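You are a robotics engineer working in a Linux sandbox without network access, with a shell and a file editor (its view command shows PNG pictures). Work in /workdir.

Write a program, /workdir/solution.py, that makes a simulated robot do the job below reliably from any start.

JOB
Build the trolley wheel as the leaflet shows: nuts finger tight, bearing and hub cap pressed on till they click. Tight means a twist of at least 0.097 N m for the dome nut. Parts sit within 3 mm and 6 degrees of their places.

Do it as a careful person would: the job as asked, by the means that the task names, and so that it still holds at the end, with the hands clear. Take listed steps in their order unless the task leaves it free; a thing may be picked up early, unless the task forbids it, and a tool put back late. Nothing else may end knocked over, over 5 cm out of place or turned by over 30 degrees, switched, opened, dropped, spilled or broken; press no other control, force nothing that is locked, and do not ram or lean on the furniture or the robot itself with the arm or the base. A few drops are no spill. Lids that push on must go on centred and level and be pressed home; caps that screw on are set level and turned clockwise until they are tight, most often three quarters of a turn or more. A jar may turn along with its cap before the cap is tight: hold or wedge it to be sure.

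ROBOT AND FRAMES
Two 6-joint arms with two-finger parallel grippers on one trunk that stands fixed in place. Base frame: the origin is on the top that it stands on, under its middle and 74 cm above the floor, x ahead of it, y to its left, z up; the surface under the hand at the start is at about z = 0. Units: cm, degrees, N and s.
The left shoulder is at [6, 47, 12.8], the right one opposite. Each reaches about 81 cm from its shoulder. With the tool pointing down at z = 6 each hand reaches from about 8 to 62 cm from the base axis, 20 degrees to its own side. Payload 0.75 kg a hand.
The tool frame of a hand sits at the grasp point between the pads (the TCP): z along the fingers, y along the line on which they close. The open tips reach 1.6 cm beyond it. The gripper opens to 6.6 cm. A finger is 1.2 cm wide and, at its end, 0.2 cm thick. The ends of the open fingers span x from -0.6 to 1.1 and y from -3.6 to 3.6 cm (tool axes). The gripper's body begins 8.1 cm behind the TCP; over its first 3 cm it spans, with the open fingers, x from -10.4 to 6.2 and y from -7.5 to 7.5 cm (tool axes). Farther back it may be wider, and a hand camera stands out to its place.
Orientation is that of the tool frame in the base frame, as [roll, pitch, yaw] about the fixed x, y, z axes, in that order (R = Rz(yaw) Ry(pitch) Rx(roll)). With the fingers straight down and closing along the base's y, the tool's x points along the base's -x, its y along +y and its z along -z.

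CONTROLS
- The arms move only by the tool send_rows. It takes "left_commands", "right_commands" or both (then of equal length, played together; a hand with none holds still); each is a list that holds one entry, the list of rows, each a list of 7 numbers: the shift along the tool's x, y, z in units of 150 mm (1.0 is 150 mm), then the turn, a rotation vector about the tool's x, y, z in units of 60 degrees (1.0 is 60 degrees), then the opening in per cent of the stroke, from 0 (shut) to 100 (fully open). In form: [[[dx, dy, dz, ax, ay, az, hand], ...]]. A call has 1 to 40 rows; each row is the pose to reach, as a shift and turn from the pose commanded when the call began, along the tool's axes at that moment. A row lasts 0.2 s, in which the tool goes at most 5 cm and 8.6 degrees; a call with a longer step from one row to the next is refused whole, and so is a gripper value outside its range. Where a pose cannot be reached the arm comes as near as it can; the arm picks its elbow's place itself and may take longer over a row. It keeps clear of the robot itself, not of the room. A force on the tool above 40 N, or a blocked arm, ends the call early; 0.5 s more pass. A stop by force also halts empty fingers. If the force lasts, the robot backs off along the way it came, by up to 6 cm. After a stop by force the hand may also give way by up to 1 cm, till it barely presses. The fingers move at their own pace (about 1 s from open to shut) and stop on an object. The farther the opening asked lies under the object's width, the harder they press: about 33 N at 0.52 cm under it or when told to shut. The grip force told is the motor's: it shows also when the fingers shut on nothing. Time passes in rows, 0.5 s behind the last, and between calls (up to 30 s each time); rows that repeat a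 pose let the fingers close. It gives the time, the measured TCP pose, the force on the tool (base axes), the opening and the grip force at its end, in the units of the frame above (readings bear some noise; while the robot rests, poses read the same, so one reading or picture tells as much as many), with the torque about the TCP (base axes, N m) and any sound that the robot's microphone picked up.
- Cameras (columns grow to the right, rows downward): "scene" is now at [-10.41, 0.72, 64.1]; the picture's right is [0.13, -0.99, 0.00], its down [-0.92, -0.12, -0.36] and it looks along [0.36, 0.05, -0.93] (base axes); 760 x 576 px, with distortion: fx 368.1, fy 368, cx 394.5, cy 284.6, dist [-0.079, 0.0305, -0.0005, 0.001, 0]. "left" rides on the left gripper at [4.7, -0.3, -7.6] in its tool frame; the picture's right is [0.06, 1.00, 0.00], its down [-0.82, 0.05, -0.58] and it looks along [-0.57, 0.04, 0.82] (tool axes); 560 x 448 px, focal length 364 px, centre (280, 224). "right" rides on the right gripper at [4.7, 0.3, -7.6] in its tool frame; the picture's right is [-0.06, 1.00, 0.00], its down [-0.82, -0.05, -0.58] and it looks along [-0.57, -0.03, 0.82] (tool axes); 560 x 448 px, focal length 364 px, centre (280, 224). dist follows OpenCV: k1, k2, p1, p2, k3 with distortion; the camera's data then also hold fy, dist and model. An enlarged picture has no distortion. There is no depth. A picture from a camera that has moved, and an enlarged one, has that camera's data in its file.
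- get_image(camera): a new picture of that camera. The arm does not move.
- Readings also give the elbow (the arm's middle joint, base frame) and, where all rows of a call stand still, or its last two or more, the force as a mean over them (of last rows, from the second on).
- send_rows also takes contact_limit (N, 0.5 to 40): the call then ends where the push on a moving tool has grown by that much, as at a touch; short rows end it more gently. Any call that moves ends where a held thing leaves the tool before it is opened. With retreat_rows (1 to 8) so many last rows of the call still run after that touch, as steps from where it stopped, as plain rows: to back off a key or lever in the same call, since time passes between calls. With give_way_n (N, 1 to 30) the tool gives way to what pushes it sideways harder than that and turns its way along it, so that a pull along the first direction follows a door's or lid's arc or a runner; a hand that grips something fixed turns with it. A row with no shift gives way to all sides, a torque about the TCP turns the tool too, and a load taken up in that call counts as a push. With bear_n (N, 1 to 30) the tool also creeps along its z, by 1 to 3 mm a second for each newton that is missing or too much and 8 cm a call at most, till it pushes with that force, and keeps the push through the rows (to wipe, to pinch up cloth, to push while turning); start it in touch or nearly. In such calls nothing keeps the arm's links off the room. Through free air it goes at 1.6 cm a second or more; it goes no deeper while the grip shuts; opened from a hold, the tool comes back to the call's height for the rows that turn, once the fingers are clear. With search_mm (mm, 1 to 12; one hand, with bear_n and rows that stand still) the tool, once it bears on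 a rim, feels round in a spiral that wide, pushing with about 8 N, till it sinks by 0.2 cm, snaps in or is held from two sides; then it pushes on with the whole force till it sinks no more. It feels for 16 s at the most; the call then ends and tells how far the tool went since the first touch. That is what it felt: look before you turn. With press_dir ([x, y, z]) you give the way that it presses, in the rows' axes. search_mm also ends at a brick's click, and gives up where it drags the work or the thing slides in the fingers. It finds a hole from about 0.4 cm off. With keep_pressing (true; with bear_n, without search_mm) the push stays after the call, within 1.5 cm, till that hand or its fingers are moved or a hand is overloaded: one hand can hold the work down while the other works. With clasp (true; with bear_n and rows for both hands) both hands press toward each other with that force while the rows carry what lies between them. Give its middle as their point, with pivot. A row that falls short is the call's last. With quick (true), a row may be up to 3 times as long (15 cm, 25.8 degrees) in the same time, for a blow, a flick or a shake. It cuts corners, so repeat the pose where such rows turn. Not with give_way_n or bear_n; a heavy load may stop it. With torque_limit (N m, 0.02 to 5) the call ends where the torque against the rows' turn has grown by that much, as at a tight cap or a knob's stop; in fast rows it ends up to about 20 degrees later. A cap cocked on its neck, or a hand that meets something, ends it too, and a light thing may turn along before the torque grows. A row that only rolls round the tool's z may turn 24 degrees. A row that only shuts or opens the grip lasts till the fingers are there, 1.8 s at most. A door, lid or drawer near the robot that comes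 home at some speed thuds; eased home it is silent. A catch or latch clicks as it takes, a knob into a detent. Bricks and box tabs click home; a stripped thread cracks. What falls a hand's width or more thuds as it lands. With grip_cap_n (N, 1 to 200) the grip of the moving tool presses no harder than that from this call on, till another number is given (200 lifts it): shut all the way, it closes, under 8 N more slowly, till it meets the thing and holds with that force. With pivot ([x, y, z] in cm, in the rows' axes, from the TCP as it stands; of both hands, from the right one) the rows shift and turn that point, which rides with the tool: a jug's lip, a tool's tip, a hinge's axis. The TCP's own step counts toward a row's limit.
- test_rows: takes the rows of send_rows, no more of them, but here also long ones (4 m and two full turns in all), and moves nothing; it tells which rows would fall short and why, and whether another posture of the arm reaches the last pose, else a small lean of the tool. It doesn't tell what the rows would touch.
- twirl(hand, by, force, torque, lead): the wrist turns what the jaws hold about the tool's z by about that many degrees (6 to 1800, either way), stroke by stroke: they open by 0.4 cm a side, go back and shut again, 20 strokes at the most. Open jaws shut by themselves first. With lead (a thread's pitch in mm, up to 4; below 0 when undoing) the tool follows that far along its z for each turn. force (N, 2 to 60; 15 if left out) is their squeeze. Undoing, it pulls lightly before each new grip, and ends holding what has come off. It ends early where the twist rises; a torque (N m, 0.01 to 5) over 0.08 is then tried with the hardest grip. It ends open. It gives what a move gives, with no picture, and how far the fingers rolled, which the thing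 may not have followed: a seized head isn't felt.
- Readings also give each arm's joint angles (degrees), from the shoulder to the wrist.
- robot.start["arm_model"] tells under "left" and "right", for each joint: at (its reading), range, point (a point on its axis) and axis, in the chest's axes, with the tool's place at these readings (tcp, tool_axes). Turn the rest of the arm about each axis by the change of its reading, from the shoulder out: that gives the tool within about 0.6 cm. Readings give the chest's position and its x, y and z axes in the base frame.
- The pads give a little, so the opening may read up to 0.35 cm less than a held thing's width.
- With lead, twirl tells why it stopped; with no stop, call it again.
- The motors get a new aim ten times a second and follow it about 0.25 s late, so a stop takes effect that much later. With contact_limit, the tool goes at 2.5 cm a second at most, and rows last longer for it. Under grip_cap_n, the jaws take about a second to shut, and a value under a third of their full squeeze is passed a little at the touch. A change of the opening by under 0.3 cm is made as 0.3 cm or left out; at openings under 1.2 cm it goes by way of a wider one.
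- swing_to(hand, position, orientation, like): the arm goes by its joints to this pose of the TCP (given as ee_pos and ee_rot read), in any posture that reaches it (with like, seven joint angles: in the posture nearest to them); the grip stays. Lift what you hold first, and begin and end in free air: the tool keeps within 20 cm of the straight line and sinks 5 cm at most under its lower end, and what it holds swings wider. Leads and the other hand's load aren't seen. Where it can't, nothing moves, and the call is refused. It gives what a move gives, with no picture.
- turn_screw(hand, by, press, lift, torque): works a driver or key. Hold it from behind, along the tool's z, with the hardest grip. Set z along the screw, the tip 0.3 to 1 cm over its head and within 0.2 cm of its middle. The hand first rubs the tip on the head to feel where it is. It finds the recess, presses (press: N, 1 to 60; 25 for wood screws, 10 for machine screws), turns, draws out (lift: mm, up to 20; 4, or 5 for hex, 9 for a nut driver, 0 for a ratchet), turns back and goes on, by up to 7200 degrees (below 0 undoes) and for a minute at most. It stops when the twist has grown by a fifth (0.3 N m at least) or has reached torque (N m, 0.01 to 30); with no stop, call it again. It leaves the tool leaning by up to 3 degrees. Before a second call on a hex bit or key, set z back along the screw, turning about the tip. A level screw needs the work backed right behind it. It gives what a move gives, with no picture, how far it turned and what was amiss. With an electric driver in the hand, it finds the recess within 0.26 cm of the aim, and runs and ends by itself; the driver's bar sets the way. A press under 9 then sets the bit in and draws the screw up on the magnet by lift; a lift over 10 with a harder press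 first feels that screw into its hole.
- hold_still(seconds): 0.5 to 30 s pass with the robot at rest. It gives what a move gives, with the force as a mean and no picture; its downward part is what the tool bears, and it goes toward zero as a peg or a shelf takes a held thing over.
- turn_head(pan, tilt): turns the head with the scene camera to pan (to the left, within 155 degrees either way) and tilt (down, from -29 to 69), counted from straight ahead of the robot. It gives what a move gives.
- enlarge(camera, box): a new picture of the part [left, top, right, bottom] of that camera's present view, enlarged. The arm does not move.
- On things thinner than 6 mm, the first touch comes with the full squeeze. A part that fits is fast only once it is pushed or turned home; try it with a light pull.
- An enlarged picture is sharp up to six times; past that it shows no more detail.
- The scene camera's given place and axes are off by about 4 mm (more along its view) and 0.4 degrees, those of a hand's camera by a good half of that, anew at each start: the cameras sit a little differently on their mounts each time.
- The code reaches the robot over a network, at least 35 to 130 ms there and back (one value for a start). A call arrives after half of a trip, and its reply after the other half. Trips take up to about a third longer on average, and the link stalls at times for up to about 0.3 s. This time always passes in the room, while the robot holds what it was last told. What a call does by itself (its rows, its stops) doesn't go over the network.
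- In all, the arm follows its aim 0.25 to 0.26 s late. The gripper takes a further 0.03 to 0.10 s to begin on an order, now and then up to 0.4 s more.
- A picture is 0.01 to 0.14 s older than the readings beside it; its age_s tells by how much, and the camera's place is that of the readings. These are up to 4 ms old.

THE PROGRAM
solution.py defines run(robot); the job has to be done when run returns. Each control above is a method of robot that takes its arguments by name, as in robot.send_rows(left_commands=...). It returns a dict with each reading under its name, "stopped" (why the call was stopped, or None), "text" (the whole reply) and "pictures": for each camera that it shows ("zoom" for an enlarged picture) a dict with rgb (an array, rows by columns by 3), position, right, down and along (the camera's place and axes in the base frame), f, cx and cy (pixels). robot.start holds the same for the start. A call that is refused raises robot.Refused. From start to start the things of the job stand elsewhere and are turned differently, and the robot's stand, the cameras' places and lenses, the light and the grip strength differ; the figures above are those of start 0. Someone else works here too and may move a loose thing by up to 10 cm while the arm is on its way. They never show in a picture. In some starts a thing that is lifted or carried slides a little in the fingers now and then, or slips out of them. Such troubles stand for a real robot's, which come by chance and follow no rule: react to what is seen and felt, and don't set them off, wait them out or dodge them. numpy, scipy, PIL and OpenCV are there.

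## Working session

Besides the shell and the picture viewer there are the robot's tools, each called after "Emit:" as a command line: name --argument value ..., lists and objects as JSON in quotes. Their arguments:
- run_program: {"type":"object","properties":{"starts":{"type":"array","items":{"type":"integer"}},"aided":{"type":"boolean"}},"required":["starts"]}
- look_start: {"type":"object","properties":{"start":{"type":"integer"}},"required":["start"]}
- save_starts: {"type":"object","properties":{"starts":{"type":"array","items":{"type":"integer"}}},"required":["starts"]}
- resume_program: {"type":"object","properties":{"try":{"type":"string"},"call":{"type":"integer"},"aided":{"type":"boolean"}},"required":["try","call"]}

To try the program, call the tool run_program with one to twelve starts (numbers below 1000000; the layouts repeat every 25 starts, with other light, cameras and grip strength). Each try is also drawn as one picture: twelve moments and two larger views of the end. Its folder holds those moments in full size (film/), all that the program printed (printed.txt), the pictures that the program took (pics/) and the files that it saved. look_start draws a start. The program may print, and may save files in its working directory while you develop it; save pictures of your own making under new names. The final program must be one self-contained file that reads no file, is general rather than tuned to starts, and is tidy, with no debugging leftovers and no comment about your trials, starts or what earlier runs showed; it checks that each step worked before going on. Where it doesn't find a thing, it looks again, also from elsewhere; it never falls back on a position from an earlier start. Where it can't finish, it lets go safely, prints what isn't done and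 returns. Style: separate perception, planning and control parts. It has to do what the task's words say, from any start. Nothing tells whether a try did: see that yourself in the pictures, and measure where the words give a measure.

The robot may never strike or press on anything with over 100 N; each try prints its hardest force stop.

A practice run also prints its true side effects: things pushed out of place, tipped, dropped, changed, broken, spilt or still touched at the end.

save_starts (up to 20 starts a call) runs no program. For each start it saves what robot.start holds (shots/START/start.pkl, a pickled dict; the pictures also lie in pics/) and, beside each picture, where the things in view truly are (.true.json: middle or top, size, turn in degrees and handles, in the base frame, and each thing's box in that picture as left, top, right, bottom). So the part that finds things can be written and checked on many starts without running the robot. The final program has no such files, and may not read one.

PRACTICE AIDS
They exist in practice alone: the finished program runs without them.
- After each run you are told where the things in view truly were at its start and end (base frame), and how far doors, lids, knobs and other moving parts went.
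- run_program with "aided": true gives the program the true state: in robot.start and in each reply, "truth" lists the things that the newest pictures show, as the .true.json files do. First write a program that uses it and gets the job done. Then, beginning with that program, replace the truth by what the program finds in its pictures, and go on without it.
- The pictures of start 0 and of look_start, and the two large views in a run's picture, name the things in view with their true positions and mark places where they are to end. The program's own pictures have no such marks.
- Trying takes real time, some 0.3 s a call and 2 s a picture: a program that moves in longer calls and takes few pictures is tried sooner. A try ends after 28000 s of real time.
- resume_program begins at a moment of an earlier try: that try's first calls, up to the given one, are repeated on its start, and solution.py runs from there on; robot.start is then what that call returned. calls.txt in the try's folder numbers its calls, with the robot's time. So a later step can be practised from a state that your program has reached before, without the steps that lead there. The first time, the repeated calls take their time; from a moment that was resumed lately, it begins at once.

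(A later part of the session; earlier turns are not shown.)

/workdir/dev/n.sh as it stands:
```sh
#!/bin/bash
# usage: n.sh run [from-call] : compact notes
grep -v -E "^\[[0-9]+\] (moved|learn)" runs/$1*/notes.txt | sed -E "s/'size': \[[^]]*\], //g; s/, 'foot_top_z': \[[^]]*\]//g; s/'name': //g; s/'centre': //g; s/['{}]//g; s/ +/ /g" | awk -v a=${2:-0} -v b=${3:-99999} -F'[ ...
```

```bash
cd /workdir && cat src/j_bench.py src/c_parts.py
```

```text
# ======================================================================================
# Planning: looking for parts, picking them up and setting them down
# ======================================================================================
PAD = 0.3            # the middle of the finger pads lies this far along the tool's x
TYRE_WALL = 7.42     # radius of the middle of the tyre's wall
CARRY = 8.0          # height of a carried part's underside
LOOKOUTS = [(16, 20), (4, 22), (30, 20), (22, 40)]


def upright(frame, height=0.0):
    """A pose stood upright about the point at `height` on its axis."""
    return standing(apply(frame, height * UP) - height * UP, yaw_of(frame))


def nearest_yaw(yaw, wanted, symmetry):
    return wanted + wrap(yaw - wanted, symmetry) if symmetry else wanted


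def grasp_of(kind, part, facing, pitch=0.0, side=0):
    """The tool's pose for gripping a part. The tyre is taken by its wall, on the tool's one `side`.
    Pitched fingers have their lowest corner near the part's middle."""
    tool = pointing_down(part[:3, 3] + kind.tips * UP, facing, pitch)
    return tool @ pose([0.35 * np.sign(pitch) - PAD * (pitch != 0 or kind is not NUT), side * TYRE_WALL, -TIP])


def opening_for(kind):
    return min(FULL_OPENING, kind.width + (0.7 if kind is STUDDED else 1.5))


def carry_height(kind):
    return CARRY + kind.tips + TIP


class Load:
    """A part in a hand. `held` is its pose in the tool's frame, `gripped` was that when the fingers shut."""

    def __init__(self, arm, kind, held):
        self.arm, self.kind, self.held, self.gripped = arm, kind, held, held

    @property
    def pose(self):
        return self.arm.tool @ self.held


class Bench:
    """What is known of the table, and the handling of the parts on it."""

    def __init__(self, robot):
        self.robot = robot
        self.arms = [Arm(robot, side) for side in ("left", "right")]
        self.fixtures = MAST_POSTS + [(*arm.shoulder[:2], *post) for arm in self.arms for post in BASE_POSTS]
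        self.loose = {TYRE: 1, OUTER: 1, NUT: 4, TUBE: 1, BEARING: 1, CAP: 1}
        self.spots = {kind: [] for kind in self.loose}
        self.wheel = None
        self.witness = None      # the arm that has measured the wheel's pose
        self.stage = STUDDED     # what the wheel looks like by now
        self.nuts = {}           # stud -> whether the nut on it is tight
        self.moved = False       # whether the wheel has been moved since its nuts were counted
        self.load = None
        self.tried = []          # the poses chosen in this step, and in its failed attempts
        self.shunned = []

    # ---- room ----
    def arm_for(self, position):
        arm = min(self.arms, key=lambda arm: arm.reach(position))
        self.park(self.other(arm))
        return arm

    def other(self, arm):
        return self.arms[1 - self.arms.index(arm)]

    def park(self, arm):
        home = pointing_down(arm.shoulder * [1, 1, 0] + [24, 0, 22], 0)
        if np.linalg.norm(difference(home, arm.tool)[:3]) > 3:
            arm.travel(home, 16)

    def obstacles(self, leaving=None):
        """Cylinders round all that stands on the table, but for the part at `leaving`."""
        things = [(kind, spot) for kind, spots in self.spots.items() for spot in spots] + [(self.stage, self.wheel[:3, 3])]
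        return self.fixtures + [post for kind, spot in things for post in kind.posts_at(spot, 0.4)
                                if leaving is None or flat_distance(spot, leaving) > 1.5]

    def choose(self, arm, options, opening, height, rise=0.0, leaving=None):
        """The cheapest of the (cost, pose, ...) options that the hand can come down to from `rise` above,
        with some room to spare."""
        posts = self.obstacles(leaving)

        def cost(option):
            twist = wrap(facing_of(option[1]) - arm.bearing(option[1][:3, 3]))
            shunned = sum(np.abs(difference(option[1], other) * [1, 1, 1, 8, 8, 8]).max() < 1.5 for other in self.shunned)
            return option[0] + abs(twist) / 90 + 100 * (abs(twist) > 165) + shunned + crowding(option[1], opening, posts)

        for option in sorted(options, key=cost)[:50]:
            goal = option[1]
            spare = [pose(0.6 * direction(angle) + z * UP) @ goal for z in (1.5, -0.3) for angle in (0, 90, 180, 270)]
            if arm.can_follow(arm.route(raised(goal, rise), height), opening, spare):
                note("chose", cost(option), goal[:3, 3], wrap(facing_of(goal) - arm.bearing(goal[:3, 3])), tilt_of(goal))
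                self.tried.append(goal)
                return option[1:]
        raise Failure("the %s hand has no room there" % arm.side)

    def free_spot(self, arm, kind, near):
        """The nearest place where a part can be set down and taken up again with the hand upright."""
        posts = self.obstacles()
        places = [place for place in TABLE if 5 < place[0] < 31 and abs(place[1]) < 47 and 24 < arm.reach(place) < 48
                  and flat_distance(place, MAST) > 21]
        return min(places, key=lambda place: flat_distance(place, near)
                   + 20 * max(0.0, kind.posts[0][0] + 3.5 - clearance(place[None], posts)))

    # ---- looking ----
    def view(self, arm, target, distance, twist=0.0, height=14.0, angle=20.0):
        """Takes an empty hand to where its camera has a good view of a point."""
        facing = arm.bearing(target) + twist
        views = [(abs(pitch) / 20 + abs(aside) / 45, arm.viewpoint(target, facing + aside, distance, pitch, angle))
                 for aside in range(-90, 91, 30) for pitch in (0, -15, 15, -30)]
        arm.travel(self.choose(arm, views, FULL_OPENING, height)[0], height, opening=FULL_OPENING)

    def lookouts(self):
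        """Yields picture takers that overlook the table: the scene camera, then the hands from several places."""
        for arm in self.arms:
            self.park(arm)
        yield lambda box=None: take_picture(self.robot, "scene", box)
        for x, y in LOOKOUTS:
            for arm in self.arms:
                target = np.array([x, y * np.sign(arm.shoulder[1]), 0])
                self.park(self.other(arm))
                try:
                    self.view(arm, target, 32, height=18)
                except Failure:
                    continue
                yield arm.look

    def take_stock(self, look):
        """Adds the loose parts that a camera shows to those that are known."""
        wanted = {kind: count for kind, count in self.loose.items() if count}
        for kind, spots in spot_parts(look, wanted, self.fixtures + self.stage.posts_at(self.wheel[:3, 3], 0.0)).items():
            others = [old for old in self.spots[kind] if all(flat_distance(old, new) > 2.5 for new in spots)]
            self.spots[kind] = (spots + others)[:self.loose[kind]]

    def survey(self):
        for look in self.lookouts():
            self.take_stock(look)
            if all(len(self.spots[kind]) == count for kind, count in self.loose.items()):
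                return

    def wheel_picture(self, arm, point, radius):
        """A picture round a point, with the nuts on the wheel and the part in the hand masked."""
        picture = arm.look_at(point, radius)
        for stud in self.nuts:
            picture.hide_part(NUT, self.wheel @ pose(STUD_PLACES[stud] + FLANGE_TOP * UP))
        if not self.loose[CAP]:
            picture.hide_part(CAP, raised(self.wheel, SEATS[CAP]))
        if self.load and self.load.arm is arm and not self.load.kind.large:
            picture.hide_part(self.load.kind, self.load.pose)
        return picture

    def sight(self, arm, kind, guess, spread, again=False):
        """Measures a standing part with the hand's camera, which also refines the arm's calibration.
        `again` says that the arm has just seen the same part from elsewhere."""
        picture = self.wheel_picture(arm, apply(guess, kind.height / 2 * UP), min(kind.radius, 10 if kind is TYRE else 6) + spread)
        fit = locate(picture, kind, guess, spread, 6.0 if kind.large else 0.3)
        if fit is None:
            return None
        if kind is STUDDED:
            twin = locate(picture, OUTER, fit.pose, 0.5, 2.0)
            if twin and twin.share > fit.share:
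                return None
        flat = bool(kind.large and kind.symmetry)
        level = min((0.0, kind.level), key=lambda level: abs(fit.pose[2, 3] - level))
        depth_error = 0.003 if flat else 0.03 if kind in (NUT, TUBE) else 0.008
        level_fits = arm.calibration.learn(arm.angles, fit.place, level, depth_error, flat, again)
        camera = arm.tool @ arm.calibration.mount()
        seen = camera @ fit.place
        if level_fits and not kind.large:
            seen[:3, 3] = along_rays(apply(seen, kind.height * UP), camera[:3, 3], level + kind.height) - kind.height * UP
        return seen

    def sight_wheel(self, arm, spread=3.0, again=False):
        """Measures the wheel, where it was last or else anywhere in the hand's view."""
        before, seen = self.wheel, self.sight(arm, self.stage, self.wheel, spread, again)
        if seen is None:
            for _, point in sorted(marks_in(arm.look(), self.stage.mark), key=lambda mark: flat_distance(mark[1], self.wheel[:3, 3])):
                self.wheel = standing(point * [1, 1, 0], yaw_of(self.wheel))
                seen = self.sight(arm, self.stage, self.wheel, 3.0)
                if seen is not None:
                    break
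            else:
                raise WheelLost("the wheel is not where it was")
        self.wheel = standing(upright(seen, self.stage.mark.height)[:3, 3], nearest_yaw(yaw_of(seen), yaw_of(self.wheel), 90))
        self.witness = arm
        self.moved |= flat_distance(self.wheel[:3, 3], before[:3, 3]) > 4 or abs(wrap(yaw_of(self.wheel) - yaw_of(before))) > 15

    def look_over_wheel(self, arm):
        self.park(self.other(arm))
        self.view(arm, apply(self.wheel, 3 * UP), 24)
        self.sight_wheel(arm)

    def find_wheel(self):
        """Looks for the wheel all over the table."""
        yaw, self.moved = 0.0 if self.wheel is None else yaw_of(self.wheel), True
        for look in self.lookouts():
            for spot in sorted(spot_parts(look, {self.stage: 2}, self.fixtures)[self.stage], key=lambda spot: abs(spot[1])):
                self.wheel = standing(spot, yaw)
                arm = self.arm_for(spot)
                try:
                    self.view(arm, spot + 3 * UP, 26, height=18)
                    return self.sight_wheel(arm, 4.0)
                except Failure:
                    continue
        raise Failure("the %s was not found" % self.stage.name)

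    def calibrate(self, arm):
        """Two views of the wheel from different sides tell how the arm's readings are off."""
        self.park(self.other(arm))
        for distance, twist in ((24, 0), (20, 45 * np.sign(arm.shoulder[1]))):
            self.view(arm, apply(self.wheel, 3 * UP), distance, twist, 18)
            self.sight_wheel(arm, again=twist != 0)

    def inspect_spots(self, kind):
        """Takes a close look at the places where a kind of part was seen, till one is there."""
        while self.spots[kind]:
            spot = max(self.spots[kind], key=lambda spot: np.hypot(spot[0], spot[1]))
            arm = self.arm_for(spot)
            guess = standing([spot[0], spot[1], max(spot[2], kind.level)])
            self.spots[kind] = [other for other in self.spots[kind] if other is not spot]
            self.view(arm, apply(guess, kind.height / 2 * UP), 17 + kind.radius)
            part = self.sight(arm, kind, guess, 4.0)
            if part is not None:
                self.spots[kind].append(part[:3, 3])
                return arm, upright(part)
        return None

    def find(self, kind):
        """Gives a loose part's pose and the arm that has just seen it."""
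        found, lookouts = self.inspect_spots(kind), self.lookouts()
        while found is None:
            look = next(lookouts, None)
            if look is None:
                raise Failure("no %s was found" % kind.name)
            self.take_stock(look)
            found = self.inspect_spots(kind)
        return found

    # ---- handling ----
    def grasps(self, arm, kind, part):
        """(cost, pose, facing, pitch, side) for the ways to grip a part."""
        if kind is NUT:
            facings = yaw_of(part) + np.arange(0, 360, 60)
        elif kind is STUDDED:
            facings = yaw_of(part) + np.arange(45, 360, 90)
        else:
            facings = arm.bearing(part[:3, 3]) + np.arange(0, 360, 20)
        pitches = (0,) if kind.large else (0, -15, 15, -30, 30)
        side = int(np.sign(arm.shoulder[1])) if kind is TYRE else 0
        return [(3 * (pitch != 0) + abs(pitch) / 30, grasp_of(kind, part, facing, pitch, side), facing, pitch, side)
                for facing in facings for pitch in pitches]

    def grab(self, arm, kind, part):
        """Grips a part that the arm has seen, and lifts it a little."""
        opening, rise = opening_for(kind), max(3.5, kind.height - kind.tips + 2)
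        grasp, facing, pitch, side = self.choose(arm, self.grasps(arm, kind, part), opening, 11, rise, part[:3, 3])
        arm.travel(raised(grasp, rise), 11, opening=FULL_OPENING if kind.large else opening + 1.0)
        seen = self.sight(arm, kind, part, 1.0, again=True)
        if seen is None or flat_distance(seen[:3, 3], part[:3, 3]) > 1.0:
            raise Failure("the %s is no longer where it was" % kind.name)
        if kind is not TYRE:
            part = standing(seen[:3, 3], nearest_yaw(yaw_of(seen), yaw_of(part), kind.symmetry))
        if not kind.large:
            facing = nearest_yaw(yaw_of(part), facing, kind.symmetry)
            part = standing(part[:3, 3], facing)
        grasp = grasp_of(kind, part, facing, pitch, side)
        arm.grip(opening)
        arm.settle(raised(grasp, rise - 2.5) if kind.large else grasp, 0.1 if kind.large else 0.06, 1.0)
        if kind.large:
            arm.move(grasp, 0.5)
        held = inverse(arm.tool) @ part
        held[1, 3] = -side * TYRE_WALL
        arm.grip(0)
        note("grabbed", kind.name, held[:3, 3], arm.width)
        if not arm.holds(kind.width):
            raise Failure("the fingers missed the %s" % kind.name)
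        self.load = Load(arm, kind, held)
        if kind in self.spots:
            self.spots[kind] = [spot for spot in self.spots[kind] if flat_distance(spot, part[:3, 3]) > 1.5]
        arm.lift(1.0 if kind is STUDDED else 3.0, 0.5, free=False)
        return self.load

    def release(self, rise):
        arm, kind, self.load = self.load.arm, self.load.kind, None
        arm.grip(opening_for(kind) if kind.large else kind.width + 0.9)
        arm.lift(rise, free=False)

    def set_down(self, spot, height):
        """Stands the load on the table."""
        load = self.load
        turned = load.arm.bearing(spot) - load.arm.bearing(load.pose[:3, 3]) if load.kind is not STUDDED else 0
        part = standing([spot[0], spot[1], 0], yaw_of(load.pose) + turned)
        load.arm.travel(raised(part, 1.0) @ inverse(load.held), height)
        load.arm.move(raised(part, -0.1) @ inverse(load.held), 0.3, free=False)
        self.release(load.kind.height - load.kind.tips + 2)

    def set_aside(self):
        kind = self.load.kind
        spot = self.free_spot(self.load.arm, kind, self.load.pose[:3, 3])
        self.set_down(spot, carry_height(kind))
        self.spots[kind].append(spot)

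    def fetch(self, kind):
        """Picks up a part with the hand upright; from a cramped place it is first moved to a free one."""
        for _ in range(3):
            arm, part = self.find(kind)
            if tilt_of(self.grab(arm, kind, part).held) < 8:
                return self.load
            self.set_aside()
        raise Failure("the %s cannot be taken with the hand upright" % kind.name)

    def clear_hands(self):
        """Sets down what is still held and parks the hands."""
        reply = self.robot.hold_still(seconds=0.5)
        for arm in self.arms:
            arm.read(reply)
            if not (self.load and self.load.arm is arm and arm.holds(self.load.kind.width)):
                self.load = None if self.load and self.load.arm is arm else self.load
                arm.grip(min(FULL_OPENING, arm.width + 0.8))
            if arm.tool[2, 3] < 13:
                arm.back_off(4)
        if self.load:
            self.park(self.other(self.load.arm))
            if self.load.kind is STUDDED:
                self.set_down(self.wheel[:3, 3], 0.0)
            else:
                self.set_aside()
        for arm in self.arms:
            self.park(arm)


# ======================================================================================
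# Perception: the parts' shapes. Each part's frame is at the middle of its underside.
# ======================================================================================
RIM_FACE = 2.6
FLANGE_TOP, POCKET_FLOOR, STUD_TOP, BOSS_TOP = 5.2, 5.8, 6.0, 6.6
STUD_PLACES = [3.9 * direction(90 * k) for k in range(4)]
HOLE_PLACES = [3.3 * direction(90 * k + 45) for k in range(4)]


def seen_past(points, eye, radius, height):
    """Which points show through a round opening at `height`."""
    crossing = along_rays(points, eye, height)
    return (np.hypot(crossing[:, 0], crossing[:, 1]) < radius) | (points[:, 2] > height)


def studded_edges(eye):
    edges = [circle(place + 2.5 * UP, 0.86, "R", 1) for place in HOLE_PLACES]
    edges.append(circle(2.5 * UP, 0.75, "R", 1))
    edges += [circle(place + STUD_TOP * UP, 0.29, "grey", 0, 12, 0.3) for place in STUD_PLACES]
    edges.append(outline(eye, [(5.8, 0.1), (5.8, 0.75), (4.75, 2.35), (4.5, 2.6)], "red", -1, weight=0.5))
    return edges


def tyred_edges(eye):
    """The studded half as it shows inside the tyre."""
    edges = [edge.only(seen_past(edge.points, eye, TYRE_BORE - 0.1, TYRE_BEAD)) for edge in studded_edges(eye)[:-1]]
    drum = circle(2.35 * UP, 4.75, "red", -1, 64, 0.5)
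    bead = circle(TYRE_BEAD * UP, TYRE_BORE, "red", -1, 64, 0.1)
    return edges + [drum.only(seen_past(drum.points, eye, TYRE_BORE - 0.1, TYRE_BEAD) & (drum.outward @ eye < 0)),
                    bead.only(bead.outward @ eye > TYRE_BORE + 0.1 * eye[2])]


def outer_edges(eye):
    edges = [circle(place + RIM_FACE * UP, 0.85, "R", 1) for place in HOLE_PLACES]
    edges += [circle(place + RIM_FACE * UP, 0.435, "R", 1, 20) for place in STUD_PLACES]
    edges.append(outline(eye, [(5.8, 1.8), (5.8, 2.42), (5.58, 2.6)], "red", -1))
    return edges


def joined_edges(eye):
    """The outer half as it shows on the wheel, in the wheel's frame."""
    edges = [circle(place + FLANGE_TOP * UP, 0.85, "R", 1) for place in HOLE_PLACES]
    for place in STUD_PLACES:
        tip = circle(place + STUD_TOP * UP, 0.29, "red", 1, 16)
        edges.append(tip.only(tip.outward @ (eye - place) < 1.5))
    return edges + [circle(BOSS_TOP * UP, 1.3, "red", 1, 32, 0.5),
                    outline(eye, [(5.8, 4.4), (5.8, 5.02), (5.58, FLANGE_TOP)], "red", -1)]


TYRE_BORE, TYRE_BEAD = 4.87, 4.15
TYRE_TREAD = [(8.8, 0.33), (9.45, 0.8), (9.8, 1.3), (9.97, 2.0), (9.97, 3.0), (9.8, 3.7), (9.45, 4.2), (8.8, 4.67),
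              (7.8, 4.98)]


def tyre_edges(eye):
    far, near = (circle(TYRE_BEAD * UP, TYRE_BORE, *looks, 72) for looks in (("log", 1), ("colour", -1)))
    bottom = circle(0.85 * UP, TYRE_BORE, "colour", -1, 72)
    wall_seen = far.outward @ eye < TYRE_BORE
    return [far.only(wall_seen), near.only(~wall_seen), bottom.only(seen_past(bottom.points, eye, TYRE_BORE, TYRE_BEAD)),
            outline(eye, TYRE_TREAD, "blue", 1, 144)]


NUT_FLATS, NUT_HEX, NUT_HEIGHT = 1.3, 0.9, 1.75
DOME_CENTRE, DOME_RADIUS = 1.15 * UP, 0.59


def nut_edges(eye):
    corners = [NUT_FLATS / np.sqrt(3) * direction(60 * k) for k in range(7)]
    faces = [direction(60 * k + 30) for k in range(6)]
    shown = [face @ eye > NUT_FLATS / 2 + 0.05 * eye[2] for face in faces]
    across = np.cross(UP, eye) / np.linalg.norm(np.cross(UP, eye))
    out = spokes(40) @ np.array([across, np.cross(eye - DOME_CENTRE, across) / np.linalg.norm(eye - DOME_CENTRE), UP])
    dome = Edge(DOME_CENTRE + DOME_RADIUS * out, np.cross(eye - DOME_CENTRE, out), out, "log", 0, 0.5)
    edges = [dome.only(dome.points[:, 2] > DOME_CENTRE[2])]
    for k, face in enumerate(faces):
        top = segment(corners[k] + NUT_HEX * UP, corners[k + 1] + NUT_HEX * UP, face, "grey", -1, 8)
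        ray = (eye - top.points) / np.linalg.norm(eye - top.points, axis=1, keepdims=True)
        beside_dome = np.linalg.norm(np.cross(DOME_CENTRE - top.points, ray), axis=1) > DOME_RADIUS + 0.02
        edges.append(top.only(beside_dome | shown[k]))
        if shown[k]:
            edges.append(segment(corners[k], corners[k + 1], face, "log", 0, 8))
        if shown[k] or shown[k - 1]:
            edges.append(segment(corners[k] + 0.1 * UP, corners[k] + 0.85 * UP, np.cross(UP, eye), "log", 0, 4, 0.5))
    return edges


def nut_top_edges(eye):
    """The corners and the dome of a nut whose flats are covered or mirror what is round them."""
    return [edge.only(edge.points[:, 2] >= NUT_HEX) for edge in nut_edges(eye)]


BEARING_WIDTH, BEARING_HEIGHT = 2.6, 0.8


def bearing_edges(eye):
    top = BEARING_HEIGHT * UP
    return [circle(top, 1.22, "R", -1, 40, 0.3), circle(top, 1.1, "R", 1, 40), circle(top, 0.75, "R", -1, 32),
            circle(top, 0.51, "R", 1, 24, 0.3)]


CAP_WIDTH, CAP_HEIGHT = 4.0, 1.4


def cap_edges(eye):
    hole = circle(CAP_HEIGHT * UP, 0.55, "R", 1, 32)
    return [outline(eye, [(2.01, 0.0), (2.01, 1.2), (1.82, 1.4)], "yellow", -1, 64), hole]


TUBE_WIDTH, TUBE_LENGTH = 1.4, 4.8


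def tube_top_edges(eye):
    return [circle(TUBE_LENGTH * UP, 0.52, "grey", 1, 32), circle(TUBE_LENGTH * UP, 0.635, "grey", -1, 32, 0.2)]


def tube_edges(eye):
    edges = tube_top_edges(eye)
    for side in (-1, 1):
        out = direction(heading(eye) + side * np.degrees(np.arccos(0.7 / max(np.hypot(eye[0], eye[1]), 0.8))))
        edges.append(segment(0.7 * out + 0.2 * UP, 0.7 * out + 4.4 * UP, out, "log", 0, 16, 0.5))
    foot = circle(0.05 * UP, 0.7, "log", 0, 32, 0.5)
    return edges + [foot.only(foot.outward @ eye > 0.7)]


class Mark:
    """How a part looks from above: a channel's level, from 0 to 1, within each of several radii round its
    axis, at some height over the table. None is any level. `least` is the correlation that it takes."""

    def __init__(self, channel, height, least, rings):
        self.channel, self.height, self.least, self.step = channel, height, least, rings[0][0] / 22
        distance = self.step * np.hypot(*np.mgrid[-22:23, -22:23])
        self.template = np.full(distance.shape, np.nan, np.float32)
        for radius, level in rings:
            self.template[distance < radius] = level


RIM_RINGS = [(7.3, 0), (6.3, None), (5.3, 1), (4.3, None), (2.3, 1), (1.0, None)]
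TYRE_RINGS = [(12.5, 1), (10.7, None), (9.3, 0), (5.2, None)]


class Kind:
    """A kind of part. `level` is the height of its underside before it is picked up, `posts` are the
    (radius, top) of cylinders that enclose it, and `grain` is the size of its finest edges.
    It is gripped where it is `width` wide, with the fingertips `tips` above its underside."""

    def __init__(self, name, edges, mark, posts, grain, symmetry=0, width=0.0, tips=0.0, level=0.0, good=0.5):
        self.name, self.edges, self.mark, self.posts, self.grain = name, edges, mark, posts, grain
        self.symmetry, self.width, self.tips, self.level, self.good = symmetry, width, tips, level, good
        self.radius, self.height = np.max(posts, 0)
        self.large = self.radius > 5

    def posts_at(self, position, margin):
        return [(position[0], position[1], radius + margin, -5.0, self.level + top + 0.2) for radius, top in self.posts]


STUDDED = Kind("studded half", studded_edges, Mark("red", 2.6, 0.75, RIM_RINGS),
               [(5.8, 2.6), (4.3, 6.0)], 0.15, 90, width=4.9, tips=1.9)
TYRE = Kind("tyre", tyre_edges, Mark("blue", 4.0, 0.7, TYRE_RINGS + [(2.5, 1)]),
            [(10.0, 4.0), (9.0, 5.0)], 0.25, width=5.15, tips=2.3, good=0.35)
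OUTER = Kind("outer half", outer_edges, STUDDED.mark, [(5.8, 2.6), (1.7, 4.0)], 0.15, 90, width=3.4, tips=2.9)
NUT = Kind("dome nut", nut_edges, Mark("R", 1.35, 0.6, [(1.6, 0), (0.9, None), (0.45, 1)]),
           [(0.75, NUT_HEIGHT)], 0.04, 60, width=NUT_FLATS, tips=0.27, good=0.25)
TUBE = Kind("spacer tube", tube_edges, Mark("R", 5.8, 0.6, [(1.0, 0.35), (0.7, 1), (0.52, 0)]),
            [(0.7, TUBE_LENGTH), (3.5, 0.0)], 0.04, width=TUBE_WIDTH, tips=3.6, level=1.0)
BEARING = Kind("bearing", bearing_edges, Mark("R", 0.8, 0.6, [(1.7, 0.2), (1.3, 1), (1.1, 0), (0.75, 1), (0.51, 0)]),
               [(1.3, BEARING_HEIGHT)], 0.04, width=BEARING_WIDTH, tips=0.35)
CAP = Kind("hub cap", cap_edges, Mark("yellow", 1.4, 0.72, [(3.2, 0), (2.3, None), (1.8, 1), (0.7, None), (0.45, 0)]),
           [(2.0, CAP_HEIGHT)], 0.08, width=CAP_WIDTH, tips=0.45)
TYRED = Kind("wheel", tyred_edges, Mark("red", 3.5, 0.7, [(9.0, 0), (6.5, None), (2.6, 1)]),
             TYRE.posts + [(4.3, 6.0)], 0.15, 90)
JOINED = Kind("wheel", joined_edges, Mark("red", FLANGE_TOP, 0.7, RIM_RINGS[:4]), TYRE.posts + [(4.7, 8.0)], 0.15, 90)

# The height of the underside of each part on the hub.
SEATS = {TUBE: 0.9, BEARING: POCKET_FLOOR, CAP: 5.5}
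# What shows of a small part on the wheel, and how high on the part that is.
TOPS = {NUT: (nut_top_edges, 1.0), TUBE: (tube_top_edges, TUBE_LENGTH), BEARING: (bearing_edges, BEARING_HEIGHT),
        CAP: (cap_edges, CAP_HEIGHT)}
```

```bash
cd /workdir && cat dev/x9.py; for s in 51 54 61 53; do echo "== $s"; grep -n -E "FAILURE|TEXT|=====" runs/029_start$s/notes.txt | cut -c1-260 | head -30; done
```

```text
def experiment(robot):
    b=Builder(robot); k=int(abs(truth(robot,'studded rim half')[0]['yaw']))
    for s in (b.prepare,b.make_room,b.fit_tyre,b.fit_outer_half): b.attempt(s)
    b.look_over_wheel(b.witness); b.moved=False
    bo=b.bring_over
    for kind,r in ((BEARING,[.14,.2,.26][k%3]),(CAP,.3)):
        a=[0,90,180,270,45,135][k//3%6]; note('=====',kind.name,'offset',r,a)
        def off(*x):
            arm,tool=bo(*x); tool=tool@pose(r*direction(a)); arm.settle(tool,.05,1.2,4); return arm,tool
        b.bring_over=off
        try: b.attempt(lambda:b.fit_pressed(kind))
        except Failure as f: print(kind.name,f); break
== 51
179:[170] ===== bearing offset 0.14 135
250:[235] TEXT send_rows {} ['stopped in row 3 (left hand): the force on the tool passed its limit at 40 N (the readings are from after the stop); the commanded pose is now the measured one']
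252:[236] TEXT send_rows {} ['stopped in row 4 (left hand): the force on the tool passed its limit at 42 N (the readings are from after the stop); the commanded pose is now the measured one']
282:[262] TEXT send_rows {} ['stopped in row 2 (left hand): the force on the tool passed its limit at 41 N (the readings are from after the stop); the commanded pose is now the measured one']
284:[263] TEXT send_rows {} ['stopped in row 4 (left hand): the force on the tool passed its limit at 48 N (the readings are from after the stop); the commanded pose is now the measured one']
293:[269] FAILURE the bearing is not down on its seat
322:[299] TEXT send_rows {} ['stopped in row 3 (left hand): the force on the tool passed its limit at 40 N (the readings are from after the stop); the commanded pose is now the measured one']
324:[300] TEXT send_rows {} ['stopped in row 5 (left hand): the force on the tool passed its limit at 42 N (the readings are from after the stop); the commanded pose is now the measured one']
359:[330] TEXT send_rows {} ['stopped in row 2 (left hand): the force on the tool passed its limit at 40 N (the readings are from after the stop); the commanded pose is now the measured one']
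361:[331] TEXT send_rows {} ['stopped in row 3 (left hand): the force on the tool passed its limit at 47 N (the readings are from after the stop); the commanded pose is now the measured one']
370:[337] FAILURE the bearing is not down on its seat
403:[370] TEXT send_rows {} ['stopped in row 3 (left hand): the force on the tool passed its limit at 40 N (the readings are from after the stop); the commanded pose is now the measured one']
405:[371] TEXT send_rows {} ['stopped in row 4 (left hand): the force on the tool passed its limit at 48 N (the readings are from after the stop); the commanded pose is now the measured one']
430:[392] TEXT send_rows {} ['stopped in row 4 (left hand): the force on the tool passed its limit at 40 N (the readings are from after the stop); the commanded pose is now the measured one']
432:[393] TEXT send_rows {} ['stopped in row 4 (left hand): the force on the tool passed its limit at 47 N (the readings are from after the stop); the commanded pose is now the measured one']
441:[399] FAILURE the bearing is not down on its seat
465:[424] TEXT send_rows {} ['stopped in row 3 (left hand): the force on the tool passed its limit at 40 N (the readings are from after the stop); the commanded pose is now the measured one']
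467:[425] TEXT send_rows {} ['stopped in row 4 (left hand): the force on the tool passed its limit at 40 N (the readings are from after the stop); the commanded pose is now the measured one']
496:[450] TEXT send_rows {} ['stopped in row 4 (left hand): the force on the tool passed its limit at 43 N (the readings are from after the stop); the commanded pose is now the measured one']
498:[451] TEXT send_rows {} ['stopped in row 4 (left hand): the force on the tool passed its limit at 44 N (the readings are from after the stop); the commanded pose is now the measured one']
507:[457] FAILURE the bearing is not down on its seat
== 54
122:[114] ===== bearing offset 0.14 0
180:[166] TEXT send_rows {} ['heard: snap']
189:[172] ===== hub cap offset 0.3 0
248:[225] TEXT send_rows {} ['heard: snap']
257:[233] TEXT send_rows {} ['stopped in row 3 (left hand): the force on the tool passed its limit at 40 N (the readings are from after the stop); the commanded pose is now the measured one']
260:[235] TEXT send_rows {} ['stopped in row 2 (left hand): the force on the tool passed its limit at 40 N (the readings are from after the stop); the commanded pose is now the measured one']
286:[258] TEXT send_rows {} ['stopped in row 3 (left hand): the force on the tool passed its limit at 40 N (the readings are from after the stop); the commanded pose is now the measured one']
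288:[259] TEXT send_rows {} ['stopped in row 4 (left hand): the force on the tool passed its limit at 47 N (the readings are from after the stop); the commanded pose is now the measured one']
== 61
142:[138] ===== bearing offset 0.14 270
218:[207] TEXT send_rows {} ['heard: snap']
227:[213] ===== hub cap offset 0.3 270
280:[259] TEXT send_rows {} ['heard: snap']
286:[264] TEXT send_rows {} ['stopped in row 5 (left hand): the force on the tool passed its limit at 40 N (the readings are from after the stop); the commanded pose is now the measured one']
288:[265] TEXT send_rows {} ['stopped in row 4 (left hand): the force on the tool passed its limit at 40 N (the readings are from after the stop); the commanded pose is now the measured one']
290:[266] TEXT send_rows {} ['stopped in row 5 (left hand): the force on the tool passed its limit at 40 N (the readings are from after the stop); the commanded pose is now the measured one']
316:[288] TEXT send_rows {} ['stopped in row 3 (left hand): the force on the tool passed its limit at 40 N (the readings are from after the stop); the commanded pose is now the measured one']
318:[289] TEXT send_rows {} ['stopped in row 4 (left hand): the force on the tool passed its limit at 52 N (the readings are from after the stop); the commanded pose is now the measured one']
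== 53
127:[113] TEXT send_rows {'bear_n': 6, 'search_mm': 3.0} ['the right tool went since the first touch: [-0.06, 0.26, -1.04]', 'stopped in row 10 (right hand): it sank and bears again, or is held from two sides; the commanded pose is now the measured one']
133:[119] FAILURE the outer half does not sit right
156:[146] FAILURE the wheel is not where it was
215:[207] ===== bearing offset 0.26 180
284:[269] TEXT send_rows {} ['stopped in row 3 (right hand): the force on the tool passed its limit at 40 N (the readings are from after the stop); the commanded pose is now the measured one']
286:[270] TEXT send_rows {} ['stopped in row 4 (right hand): the force on the tool passed its limit at 55 N (the readings are from after the stop); the commanded pose is now the measured one']
310:[290] TEXT send_rows {} ['heard: snap']
319:[296] ===== hub cap offset 0.3 180
327:[302] FAILURE the hub cap is no longer where it was
420:[413] TEXT send_rows {} ['heard: snap']
```

```bash
cd /workdir && W=230 dev/n.sh 029_start54 215 262; echo; W=230 dev/n.sh 029_start51 205 270
```

```text
[215] height hub cap 0.83 80 -0.6 0.13 23.79
[215] (true, array([-0.1, 0.4, 6.7]), 24)
[216] chose 1.21 [18.05 5.33 8.69] -77.18 0.0
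[218] locate wheel 0.96 189 [18.41 5.46 0.01] -16.13 0.44
[224] refine 0.97 139 [ 0.06 0.05 -0.07 0.02 0.12 0.03]
[224] hover miss [0.1 0.01 0.06] [-0.43 -0.05 0.04] None
[225] TEXT send_rows [heard: snap]
[226] press 6.0 6.94 [-1.1, 1.1, 11.2] (true, array([0.1, 0. , 6.2]), 0)
[227] press 10.0 6.94 [0.1, -3.8, 19.4] (true, array([0.1, 0. , 6.2]), 0)
[228] press 14.0 6.94 [0.7, -2.0, 20.2] (true, array([0.1, 0. , 6.2]), 0)
[229] press 18.0 6.94 [0.9, -6.0, 26.7] (true, array([0.1, 0. , 6.2]), 0)
[230] press 22.0 6.94 [3.2, -11.8, 34.5] (true, array([0.1, 0. , 6.2]), 0)
[231] press 26.0 6.95 [3.2, -11.3, 36.5] (true, array([0.1, 0. , 6.2]), 0)
[232] press 30.0 6.95 [1.2, -3.7, 36.7] (true, array([0.1, 0. , 6.2]), 0)
[233] TEXT send_rows [stopped in row 3 (left hand): the force on the tool passed its limit at 40 N (the readings are from after the stop); the commanded pose is now the measured one]
[233] press 34.0 6.93 [0.3, -1.9, 3.3] (true, array([0.1, 0. , 6.2]), 0)
[234] press 44.0 6.96 [1.6, -5.5, 38.5] (true, array([0.1, 0. , 6.2]), 0)
[235] TEXT send_rows [stopped in row 2 (left hand): the force on the tool passed its limit at 40 N (the readings are from after the stop); the commanded pose is now the measured one]
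[235] press 48.0 6.93 [0.6, -0.9, 3.2] (true, array([0.1, 0. , 6.2]), 0)
[238] chose 0.01 [17.67 9.09 14.69] -0.51 0.0
[241] locate wheel 0.87 209 [18.27 5.42 -0.01] -16.03 0.12
[242] height hub cap 0.93 89 0.0 0.01 0.26
[242] (true, array([0.1, 0. , 6.2]), 0)
[243] chose 0.17 [18.4 5.17 8.88] 12.47 0.0
[245] locate wheel 0.95 190 [18.2 5.43 0.01] -16.09 0.08
[249] refine 0.94 139 [ 0.04 0.04 -0.1 -0.22 -0.06 0.11]
[249] hover miss [ 0.08 0.06 -0.13] [0.18 0.01 0.09] None
[251] press 6.0 6.96 [-0.7, 0.3, 9.7] (true, array([ 0.1, -0.1, 6.2]), 0)
[252] press 10.0 6.96 [-0.6, -0.2, 14.7] (true, array([ 0.1, -0.1, 6.2]), 0)
[253] press 14.0 6.96 [0.7, -3.8, 18.8] (true, array([ 0.1, -0.1, 6.2]), 0)
[254] press 18.0 6.96 [4.0, -11.5, 29.1] (true, array([ 0.1, -0.1, 6.2]), 0)
[255] press 22.0 6.97 [-0.9, 0.2, 24.9] (true, array([ 0.1, -0.1, 6.2]), 0)
[256] press 26.0 6.97 [0.7, -4.0, 29.9] (true, array([0.1, 0. , 6.2]), 0)
[257] press 30.0 6.97 [1.7, -7.1, 37.2] (true, array([0.1, 0. , 6.2]), 0)
[258] TEXT send_rows [stopped in row 3 (left hand): the force on the tool passed its limit at 40 N (the readings are from after the stop); the commanded pose is now the measured one]
[258] press 34.0 6.95 [0.6, -0.9, 4.8] (true, array([0.1, 0. , 6.2]), 0)
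[259] TEXT send_rows [stopped in row 4 (left hand): the force on the tool passed its limit at 47 N (the readings are from after the stop); the commanded pose is now the measured one]
[259] press 44.0 6.95 [-1.1, -0.2, 2.4] (true, array([0.1, 0. , 6.2]), 0)
[262] chose 0.01 [17.55 9.09 14.65] -0.51 0.0

[209] set on [-0. -0.01 -0.4 -0. -0. -0. ] (true, array([ 0.1, -0.2, 7. ]), 0)
[210] started [-0. -0.01 -0.4 -0. -0. -0. ] (true, array([ 0.1, -0.2, 7. ]), 0)
[211] started [-0. 0. -0.39 -0. -0. -0. ] (true, array([ 0.1, -0.2, 7. ]), 0)
[215] chose 0.01 [17.18 4.68 14.44] -0.48 0.0
[217] locate wheel 0.77 216 [17.76 1.03 0.04] -39.92 0.26
[218] height bearing 0.83 113 0.14 0.08 18.95
[218] (true, array([ 0.1, -0.1, 6.6]), 19)
[219] chose 4.8 [17.74 0.7 9.07] -9.15 0.0
[221] locate wheel 0.86 185 [17.71 1.04 0.03] 50.01 0.18
[225] refine 0.83 150 [ 0.02 0. -0.06 -0.09 -0.03 0.07]
[225] hover miss [ 0.07 -0.01 -0.24] [ 0.11 -0.08 -0.06] None
[227] press 6.0 7.23 [-1.7, 2.0, 10.3] (true, array([ 0.1, -0.1, 6.6]), 19)
[228] press 10.0 7.22 [-0.5, -1.5, 16.3] (true, array([ 0.1, -0.1, 6.6]), 19)
[229] press 14.0 7.22 [2.2, -10.3, 23.1] (true, array([ 0.1, -0.1, 6.6]), 19)
[230] press 18.0 7.22 [1.6, -11.6, 28.6] (true, array([ 0.1, -0.1, 6.6]), 19)
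[231] press 22.0 7.22 [0.1, -5.1, 27.4] (true, array([ 0.1, -0.1, 6.6]), 19)
[232] press 26.0 7.22 [0.8, -7.5, 31.3] (true, array([ 0.1, -0.1, 6.6]), 19)
[233] press 30.0 7.22 [-0.3, -2.7, 32.8] (true, array([ 0.1, -0.1, 6.6]), 19)
[234] press 34.0 7.22 [-1.2, -0.5, 36.4] (true, array([ 0. , -0.1, 6.6]), 19)
[235] TEXT send_rows [stopped in row 3 (left hand): the force on the tool passed its limit at 40 N (the readings are from after the stop); the commanded pose is now the measured one]
[235] press 38.0 7.22 [1.4, -7.7, 6.9] (true, array([ 0. , -0.1, 6.6]), 19)
[236] TEXT send_rows [stopped in row 4 (left hand): the force on the tool passed its limit at 42 N (the readings are from after the stop); the commanded pose is now the measured one]
[236] press 48.0 7.18 [1.1, -7.6, 5.6] (true, array([ 0. , -0.1, 6.6]), 19)
[239] chose 0.01 [17.17 4.65 14.42] -0.48 0.0
[241] locate wheel 0.77 220 [17.72 1. 0.02] -40.01 0.15
[242] height bearing 0.83 113 0.14 0.07 18.7
[242] (true, array([ 0. , -0.1, 6.6]), 19)
[243] chose 4.64 [17.72 0.69 9.05] -9.2 0.0
[245] locate wheel 0.85 191 [17.68 1. 0.03] -40.03 0.14
[253] refine 0.85 150 [ 0.04 0.03 -0.1 -0.05 -0.05 0.08]
[253] hover miss [ 0.01 0.03 -0.01] [ 0.47 -0.03 -0.13] None
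[255] press 6.0 7.31 [-2.7, 6.0, 6.4] (true, array([ 0. , -0.1, 6.6]), 19)
[256] press 10.0 7.31 [-1.5, 6.8, 11.2] (true, array([ 0. , -0.1, 6.6]), 19)
[257] press 14.0 7.31 [1.0, -5.6, 19.8] (true, array([ 0. , -0.1, 6.6]), 19)
[258] press 18.0 7.31 [0.6, -3.9, 22.6] (true, array([ 0. , -0.1, 6.6]), 19)
[259] press 22.0 7.31 [-2.5, 7.3, 20.6] (true, array([ 0. , -0.1, 6.6]), 19)
[260] press 26.0 7.31 [-1.1, -1.6, 25.4] (true, array([ 0. , -0.1, 6.6]), 19)
[261] press 30.0 7.31 [1.9, -9.2, 35.6] (true, array([ 0. , -0.1, 6.6]), 19)
[262] TEXT send_rows [stopped in row 2 (left hand): the force on the tool passed its limit at 41 N (the readings are from after the stop); the commanded pose is now the measured one]
[262] press 34.0 7.3 [1.3, -8.2, 6.3] (true, array([ 0. , -0.1, 6.6]), 19)
[263] TEXT send_rows [stopped in row 4 (left hand): the force on the tool passed its limit at 48 N (the readings are from after the stop); the commanded pose is now the measured one]
[263] press 44.0 7.3 [1.8, -6.6, 9.3] (true, array([ 0. , -0.1, 6.6]), 19)
[266] chose 0.01 [17.17 4.64 14.38] -0.48 0.0
[268] locate wheel 0.78 220 [17.71 1. -0.01] 49.99 0.1
[269] height bearing 0.83 113 0.16 0.09 18.76
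[269] (true, array([ 0. , -0.1, 6.6]), 19)
[269] FAILURE the bearing is not down on its seat
```

```bash
cd /workdir && W=230 dev/n.sh 029_start53 95 160; W=230 dev/n.sh 029_start53 245 296
```

```text
[99] locate outer half 0.83 251 [22.88 -1.92 6.51] 65.54 0.19
[99] watched [-0.08 0.08 -0.02] [-0.11 0.15 -0.39]
[106] locate outer half 0.81 247 [22.85 -1.71 6.51] 155.05 0.55
[106] watched [-0.05 -0.13 -0.02] [-0.52 0.15 0.09]
[109] locate outer half 0.82 249 [22.83 -1.84 6.55] 155.16 0.22
[109] watched [-0.03 -0. -0.06] [-0.01 0.22 -0.02]
[110] outer down 2.6 [ 0.04 0.01 -0.12 0. 0.01 0. ] [-0.2, 2.7, 3.0]
[111] outer down 1.0 [-0.01 0.18 0.21 0.01 -0.01 0. ] [3.3, 9.3, 8.0]
[112] outer down 0.0 [ 0.01 0.22 1.11 0.02 -0.01 0. ] [1.2, 7.0, 20.5]
[113] TEXT send_rows bear_n: 6, search_mm: 3.0 [the right tool went since the first touch: [-0.06, 0.26, -1.04], stopped in row 10 (right hand): it sank and bears again, or is held from two sides; the commanded pose is now the mea
[113] searched [-0.06 0.5 0.08 0. 0. 0.01]
[119] locate wheel 0.82 236 [22.62 -1.23 0.22] -23.89 0.32
[119] seated wheel [[ 0. -0. 1. ]
 [-0.41 0.47 0.23]] [([21.9, -1.6, 3.0], 0), ([21.9, -1.6, 2.6], 0), ([21.9, -1.5, 4.6], 0)]
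[119] FAILURE the outer half does not sit right
[125] chose 0.0 [21.99 -4.8 18.96] 0.35 0.0
[128] locate outer half 0.87 259 [21.45 -1.65 2.65] 65.15 0.33
[129] chose 0.0 [21.55 -1.37 7.13] 0.0 0.0
[131] locate outer half 0.86 207 [21.44 -1.66 2.59] 65.06 0.3
[140] grabbed outer half [0.3 0. 4.45] 3.34
[142] chose 0.01 [16.41 17.85 24.56] -0.67 20.0
[145] locate wheel 0.18 44 [22.82 -0.89 2.91] -10.17 5.91
[146] FAILURE the wheel is not where it was
[158] spotted wheel 0.97 [ 23.82 -21. 3.5 ]
[158] spotted wheel 0.96 [23. 0.27 3.5 ]
[159] chose 0.01 [21.95 4.21 19.98] -0.45 0.0
[245] started [ 0.07 0.02 -0.55 -0. -0. 0. ] (true, array([0. , 0.3, 6.9]), 9)
[246] started [ 0.07 0.02 -0.55 -0. -0. 0. ] (true, array([-0.1, 0.3, 6.9]), 9)
[250] chose 0.0 [20.49 -5.39 14.36] 0.35 0.0
[252] locate wheel 0.89 252 [21.39 -1.74 0.04] -24.68 0.14
[253] height bearing 0.85 115 0.18 0.09 22.22
[253] (true, array([0. , 0. , 6.6]), 23)
[254] chose 1.19 [21.68 -1.6 9.17] -50.63 0.0
[256] locate wheel 0.89 199 [21.32 -1.68 0. ] -24.66 0.34
[260] refine 0.9 162 [ 0.01 -0.03 -0.02 -0.07 -0.02 -0.18]
[260] hover miss [-0.01 -0.08 -0.15] [-0.03 -0.08 -0.19] None
[262] press 6.0 7.39 [0.8, 1.7, 13.5] (true, array([0. , 0.1, 6.6]), 22)
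[263] press 10.0 7.4 [1.0, 0.6, 14.8] (true, array([0. , 0.1, 6.6]), 22)
[264] press 14.0 7.4 [4.2, 9.5, 21.6] (true, array([0. , 0.1, 6.6]), 22)
[265] press 18.0 7.39 [3.2, 6.9, 24.2] (true, array([0. , 0.1, 6.6]), 22)
[266] press 22.0 7.38 [3.3, 9.3, 27.7] (true, array([0. , 0.1, 6.6]), 22)
[267] press 26.0 7.38 [1.1, 4.6, 29.7] (true, array([0. , 0.1, 6.6]), 22)
[268] press 30.0 7.37 [-0.1, 2.6, 31.0] (true, array([0. , 0. , 6.6]), 22)
[269] TEXT send_rows [stopped in row 3 (right hand): the force on the tool passed its limit at 40 N (the readings are from after the stop); the commanded pose is now the measured one]
[269] press 34.0 7.4 [-0.6, -1.5, 2.2] (true, array([0. , 0. , 6.6]), 22)
[270] TEXT send_rows [stopped in row 4 (right hand): the force on the tool passed its limit at 55 N (the readings are from after the stop); the commanded pose is now the measured one]
[270] press 44.0 6.95 [-3.2, -4.2, -3.5] (true, array([0. , 0. , 6.3]), 0)
[273] chose 0.0 [20.47 -5.32 14.35] 0.35 0.0
[275] locate wheel 0.85 243 [21.45 -1.66 0. ] -24.53 0.05
[276] height bearing 0.79 108 0.08 0.01 0.08
[276] (true, array([0. , 0. , 6.3]), 0)
[277] chose 0.43 [21.34 -1.37 8.67] 39.05 0.0
[279] locate wheel 0.93 203 [21.46 -1.65 0.03] -24.52 0.1
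[283] refine 0.86 150 [ 0.02 -0.02 -0.06 0.06 0.1 0.01]
[283] hover miss [ 0.05 -0.06 -0.23] [-0.57 0.08 -0.24] None
[285] press 6.0 6.67 [-2.3, -4.1, 5.5] (true, array([-0.1, -0.1, 6.3]), 0)
[286] press 7.0 6.67 [-1.3, -2.4, 11.0] (true, array([-0.1, -0.1, 6.3]), 0)
[287] press 11.0 6.65 [-0.5, -0.2, 16.8] (true, array([ 0. , -0.1, 6.3]), 0)
[288] press 15.0 6.64 [-2.4, -4.9, 18.1] (true, array([ 0. , -0.1, 6.3]), 0)
[289] press 19.0 6.64 [-0.3, 1.0, 22.6] (true, array([ 0. , -0.1, 6.3]), 0)
[290] TEXT send_rows [heard: snap]
[290] press 23.0 6.56 [-3.6, -7.9, 23.7] (true, array([0. , 0. , 6.2]), 0)
[293] chose 0.0 [20.52 -5.31 14.32] 0.35 0.0
[295] locate wheel 0.86 243 [21.4 -1.72 0.03] -24.57 0.17
[296] height bearing 0.83 113 -0.02 0.0 0.06
[296] (true, array([0. , 0. , 6.2]), 0)
[296] ===== hub cap offset 0.3 180
```

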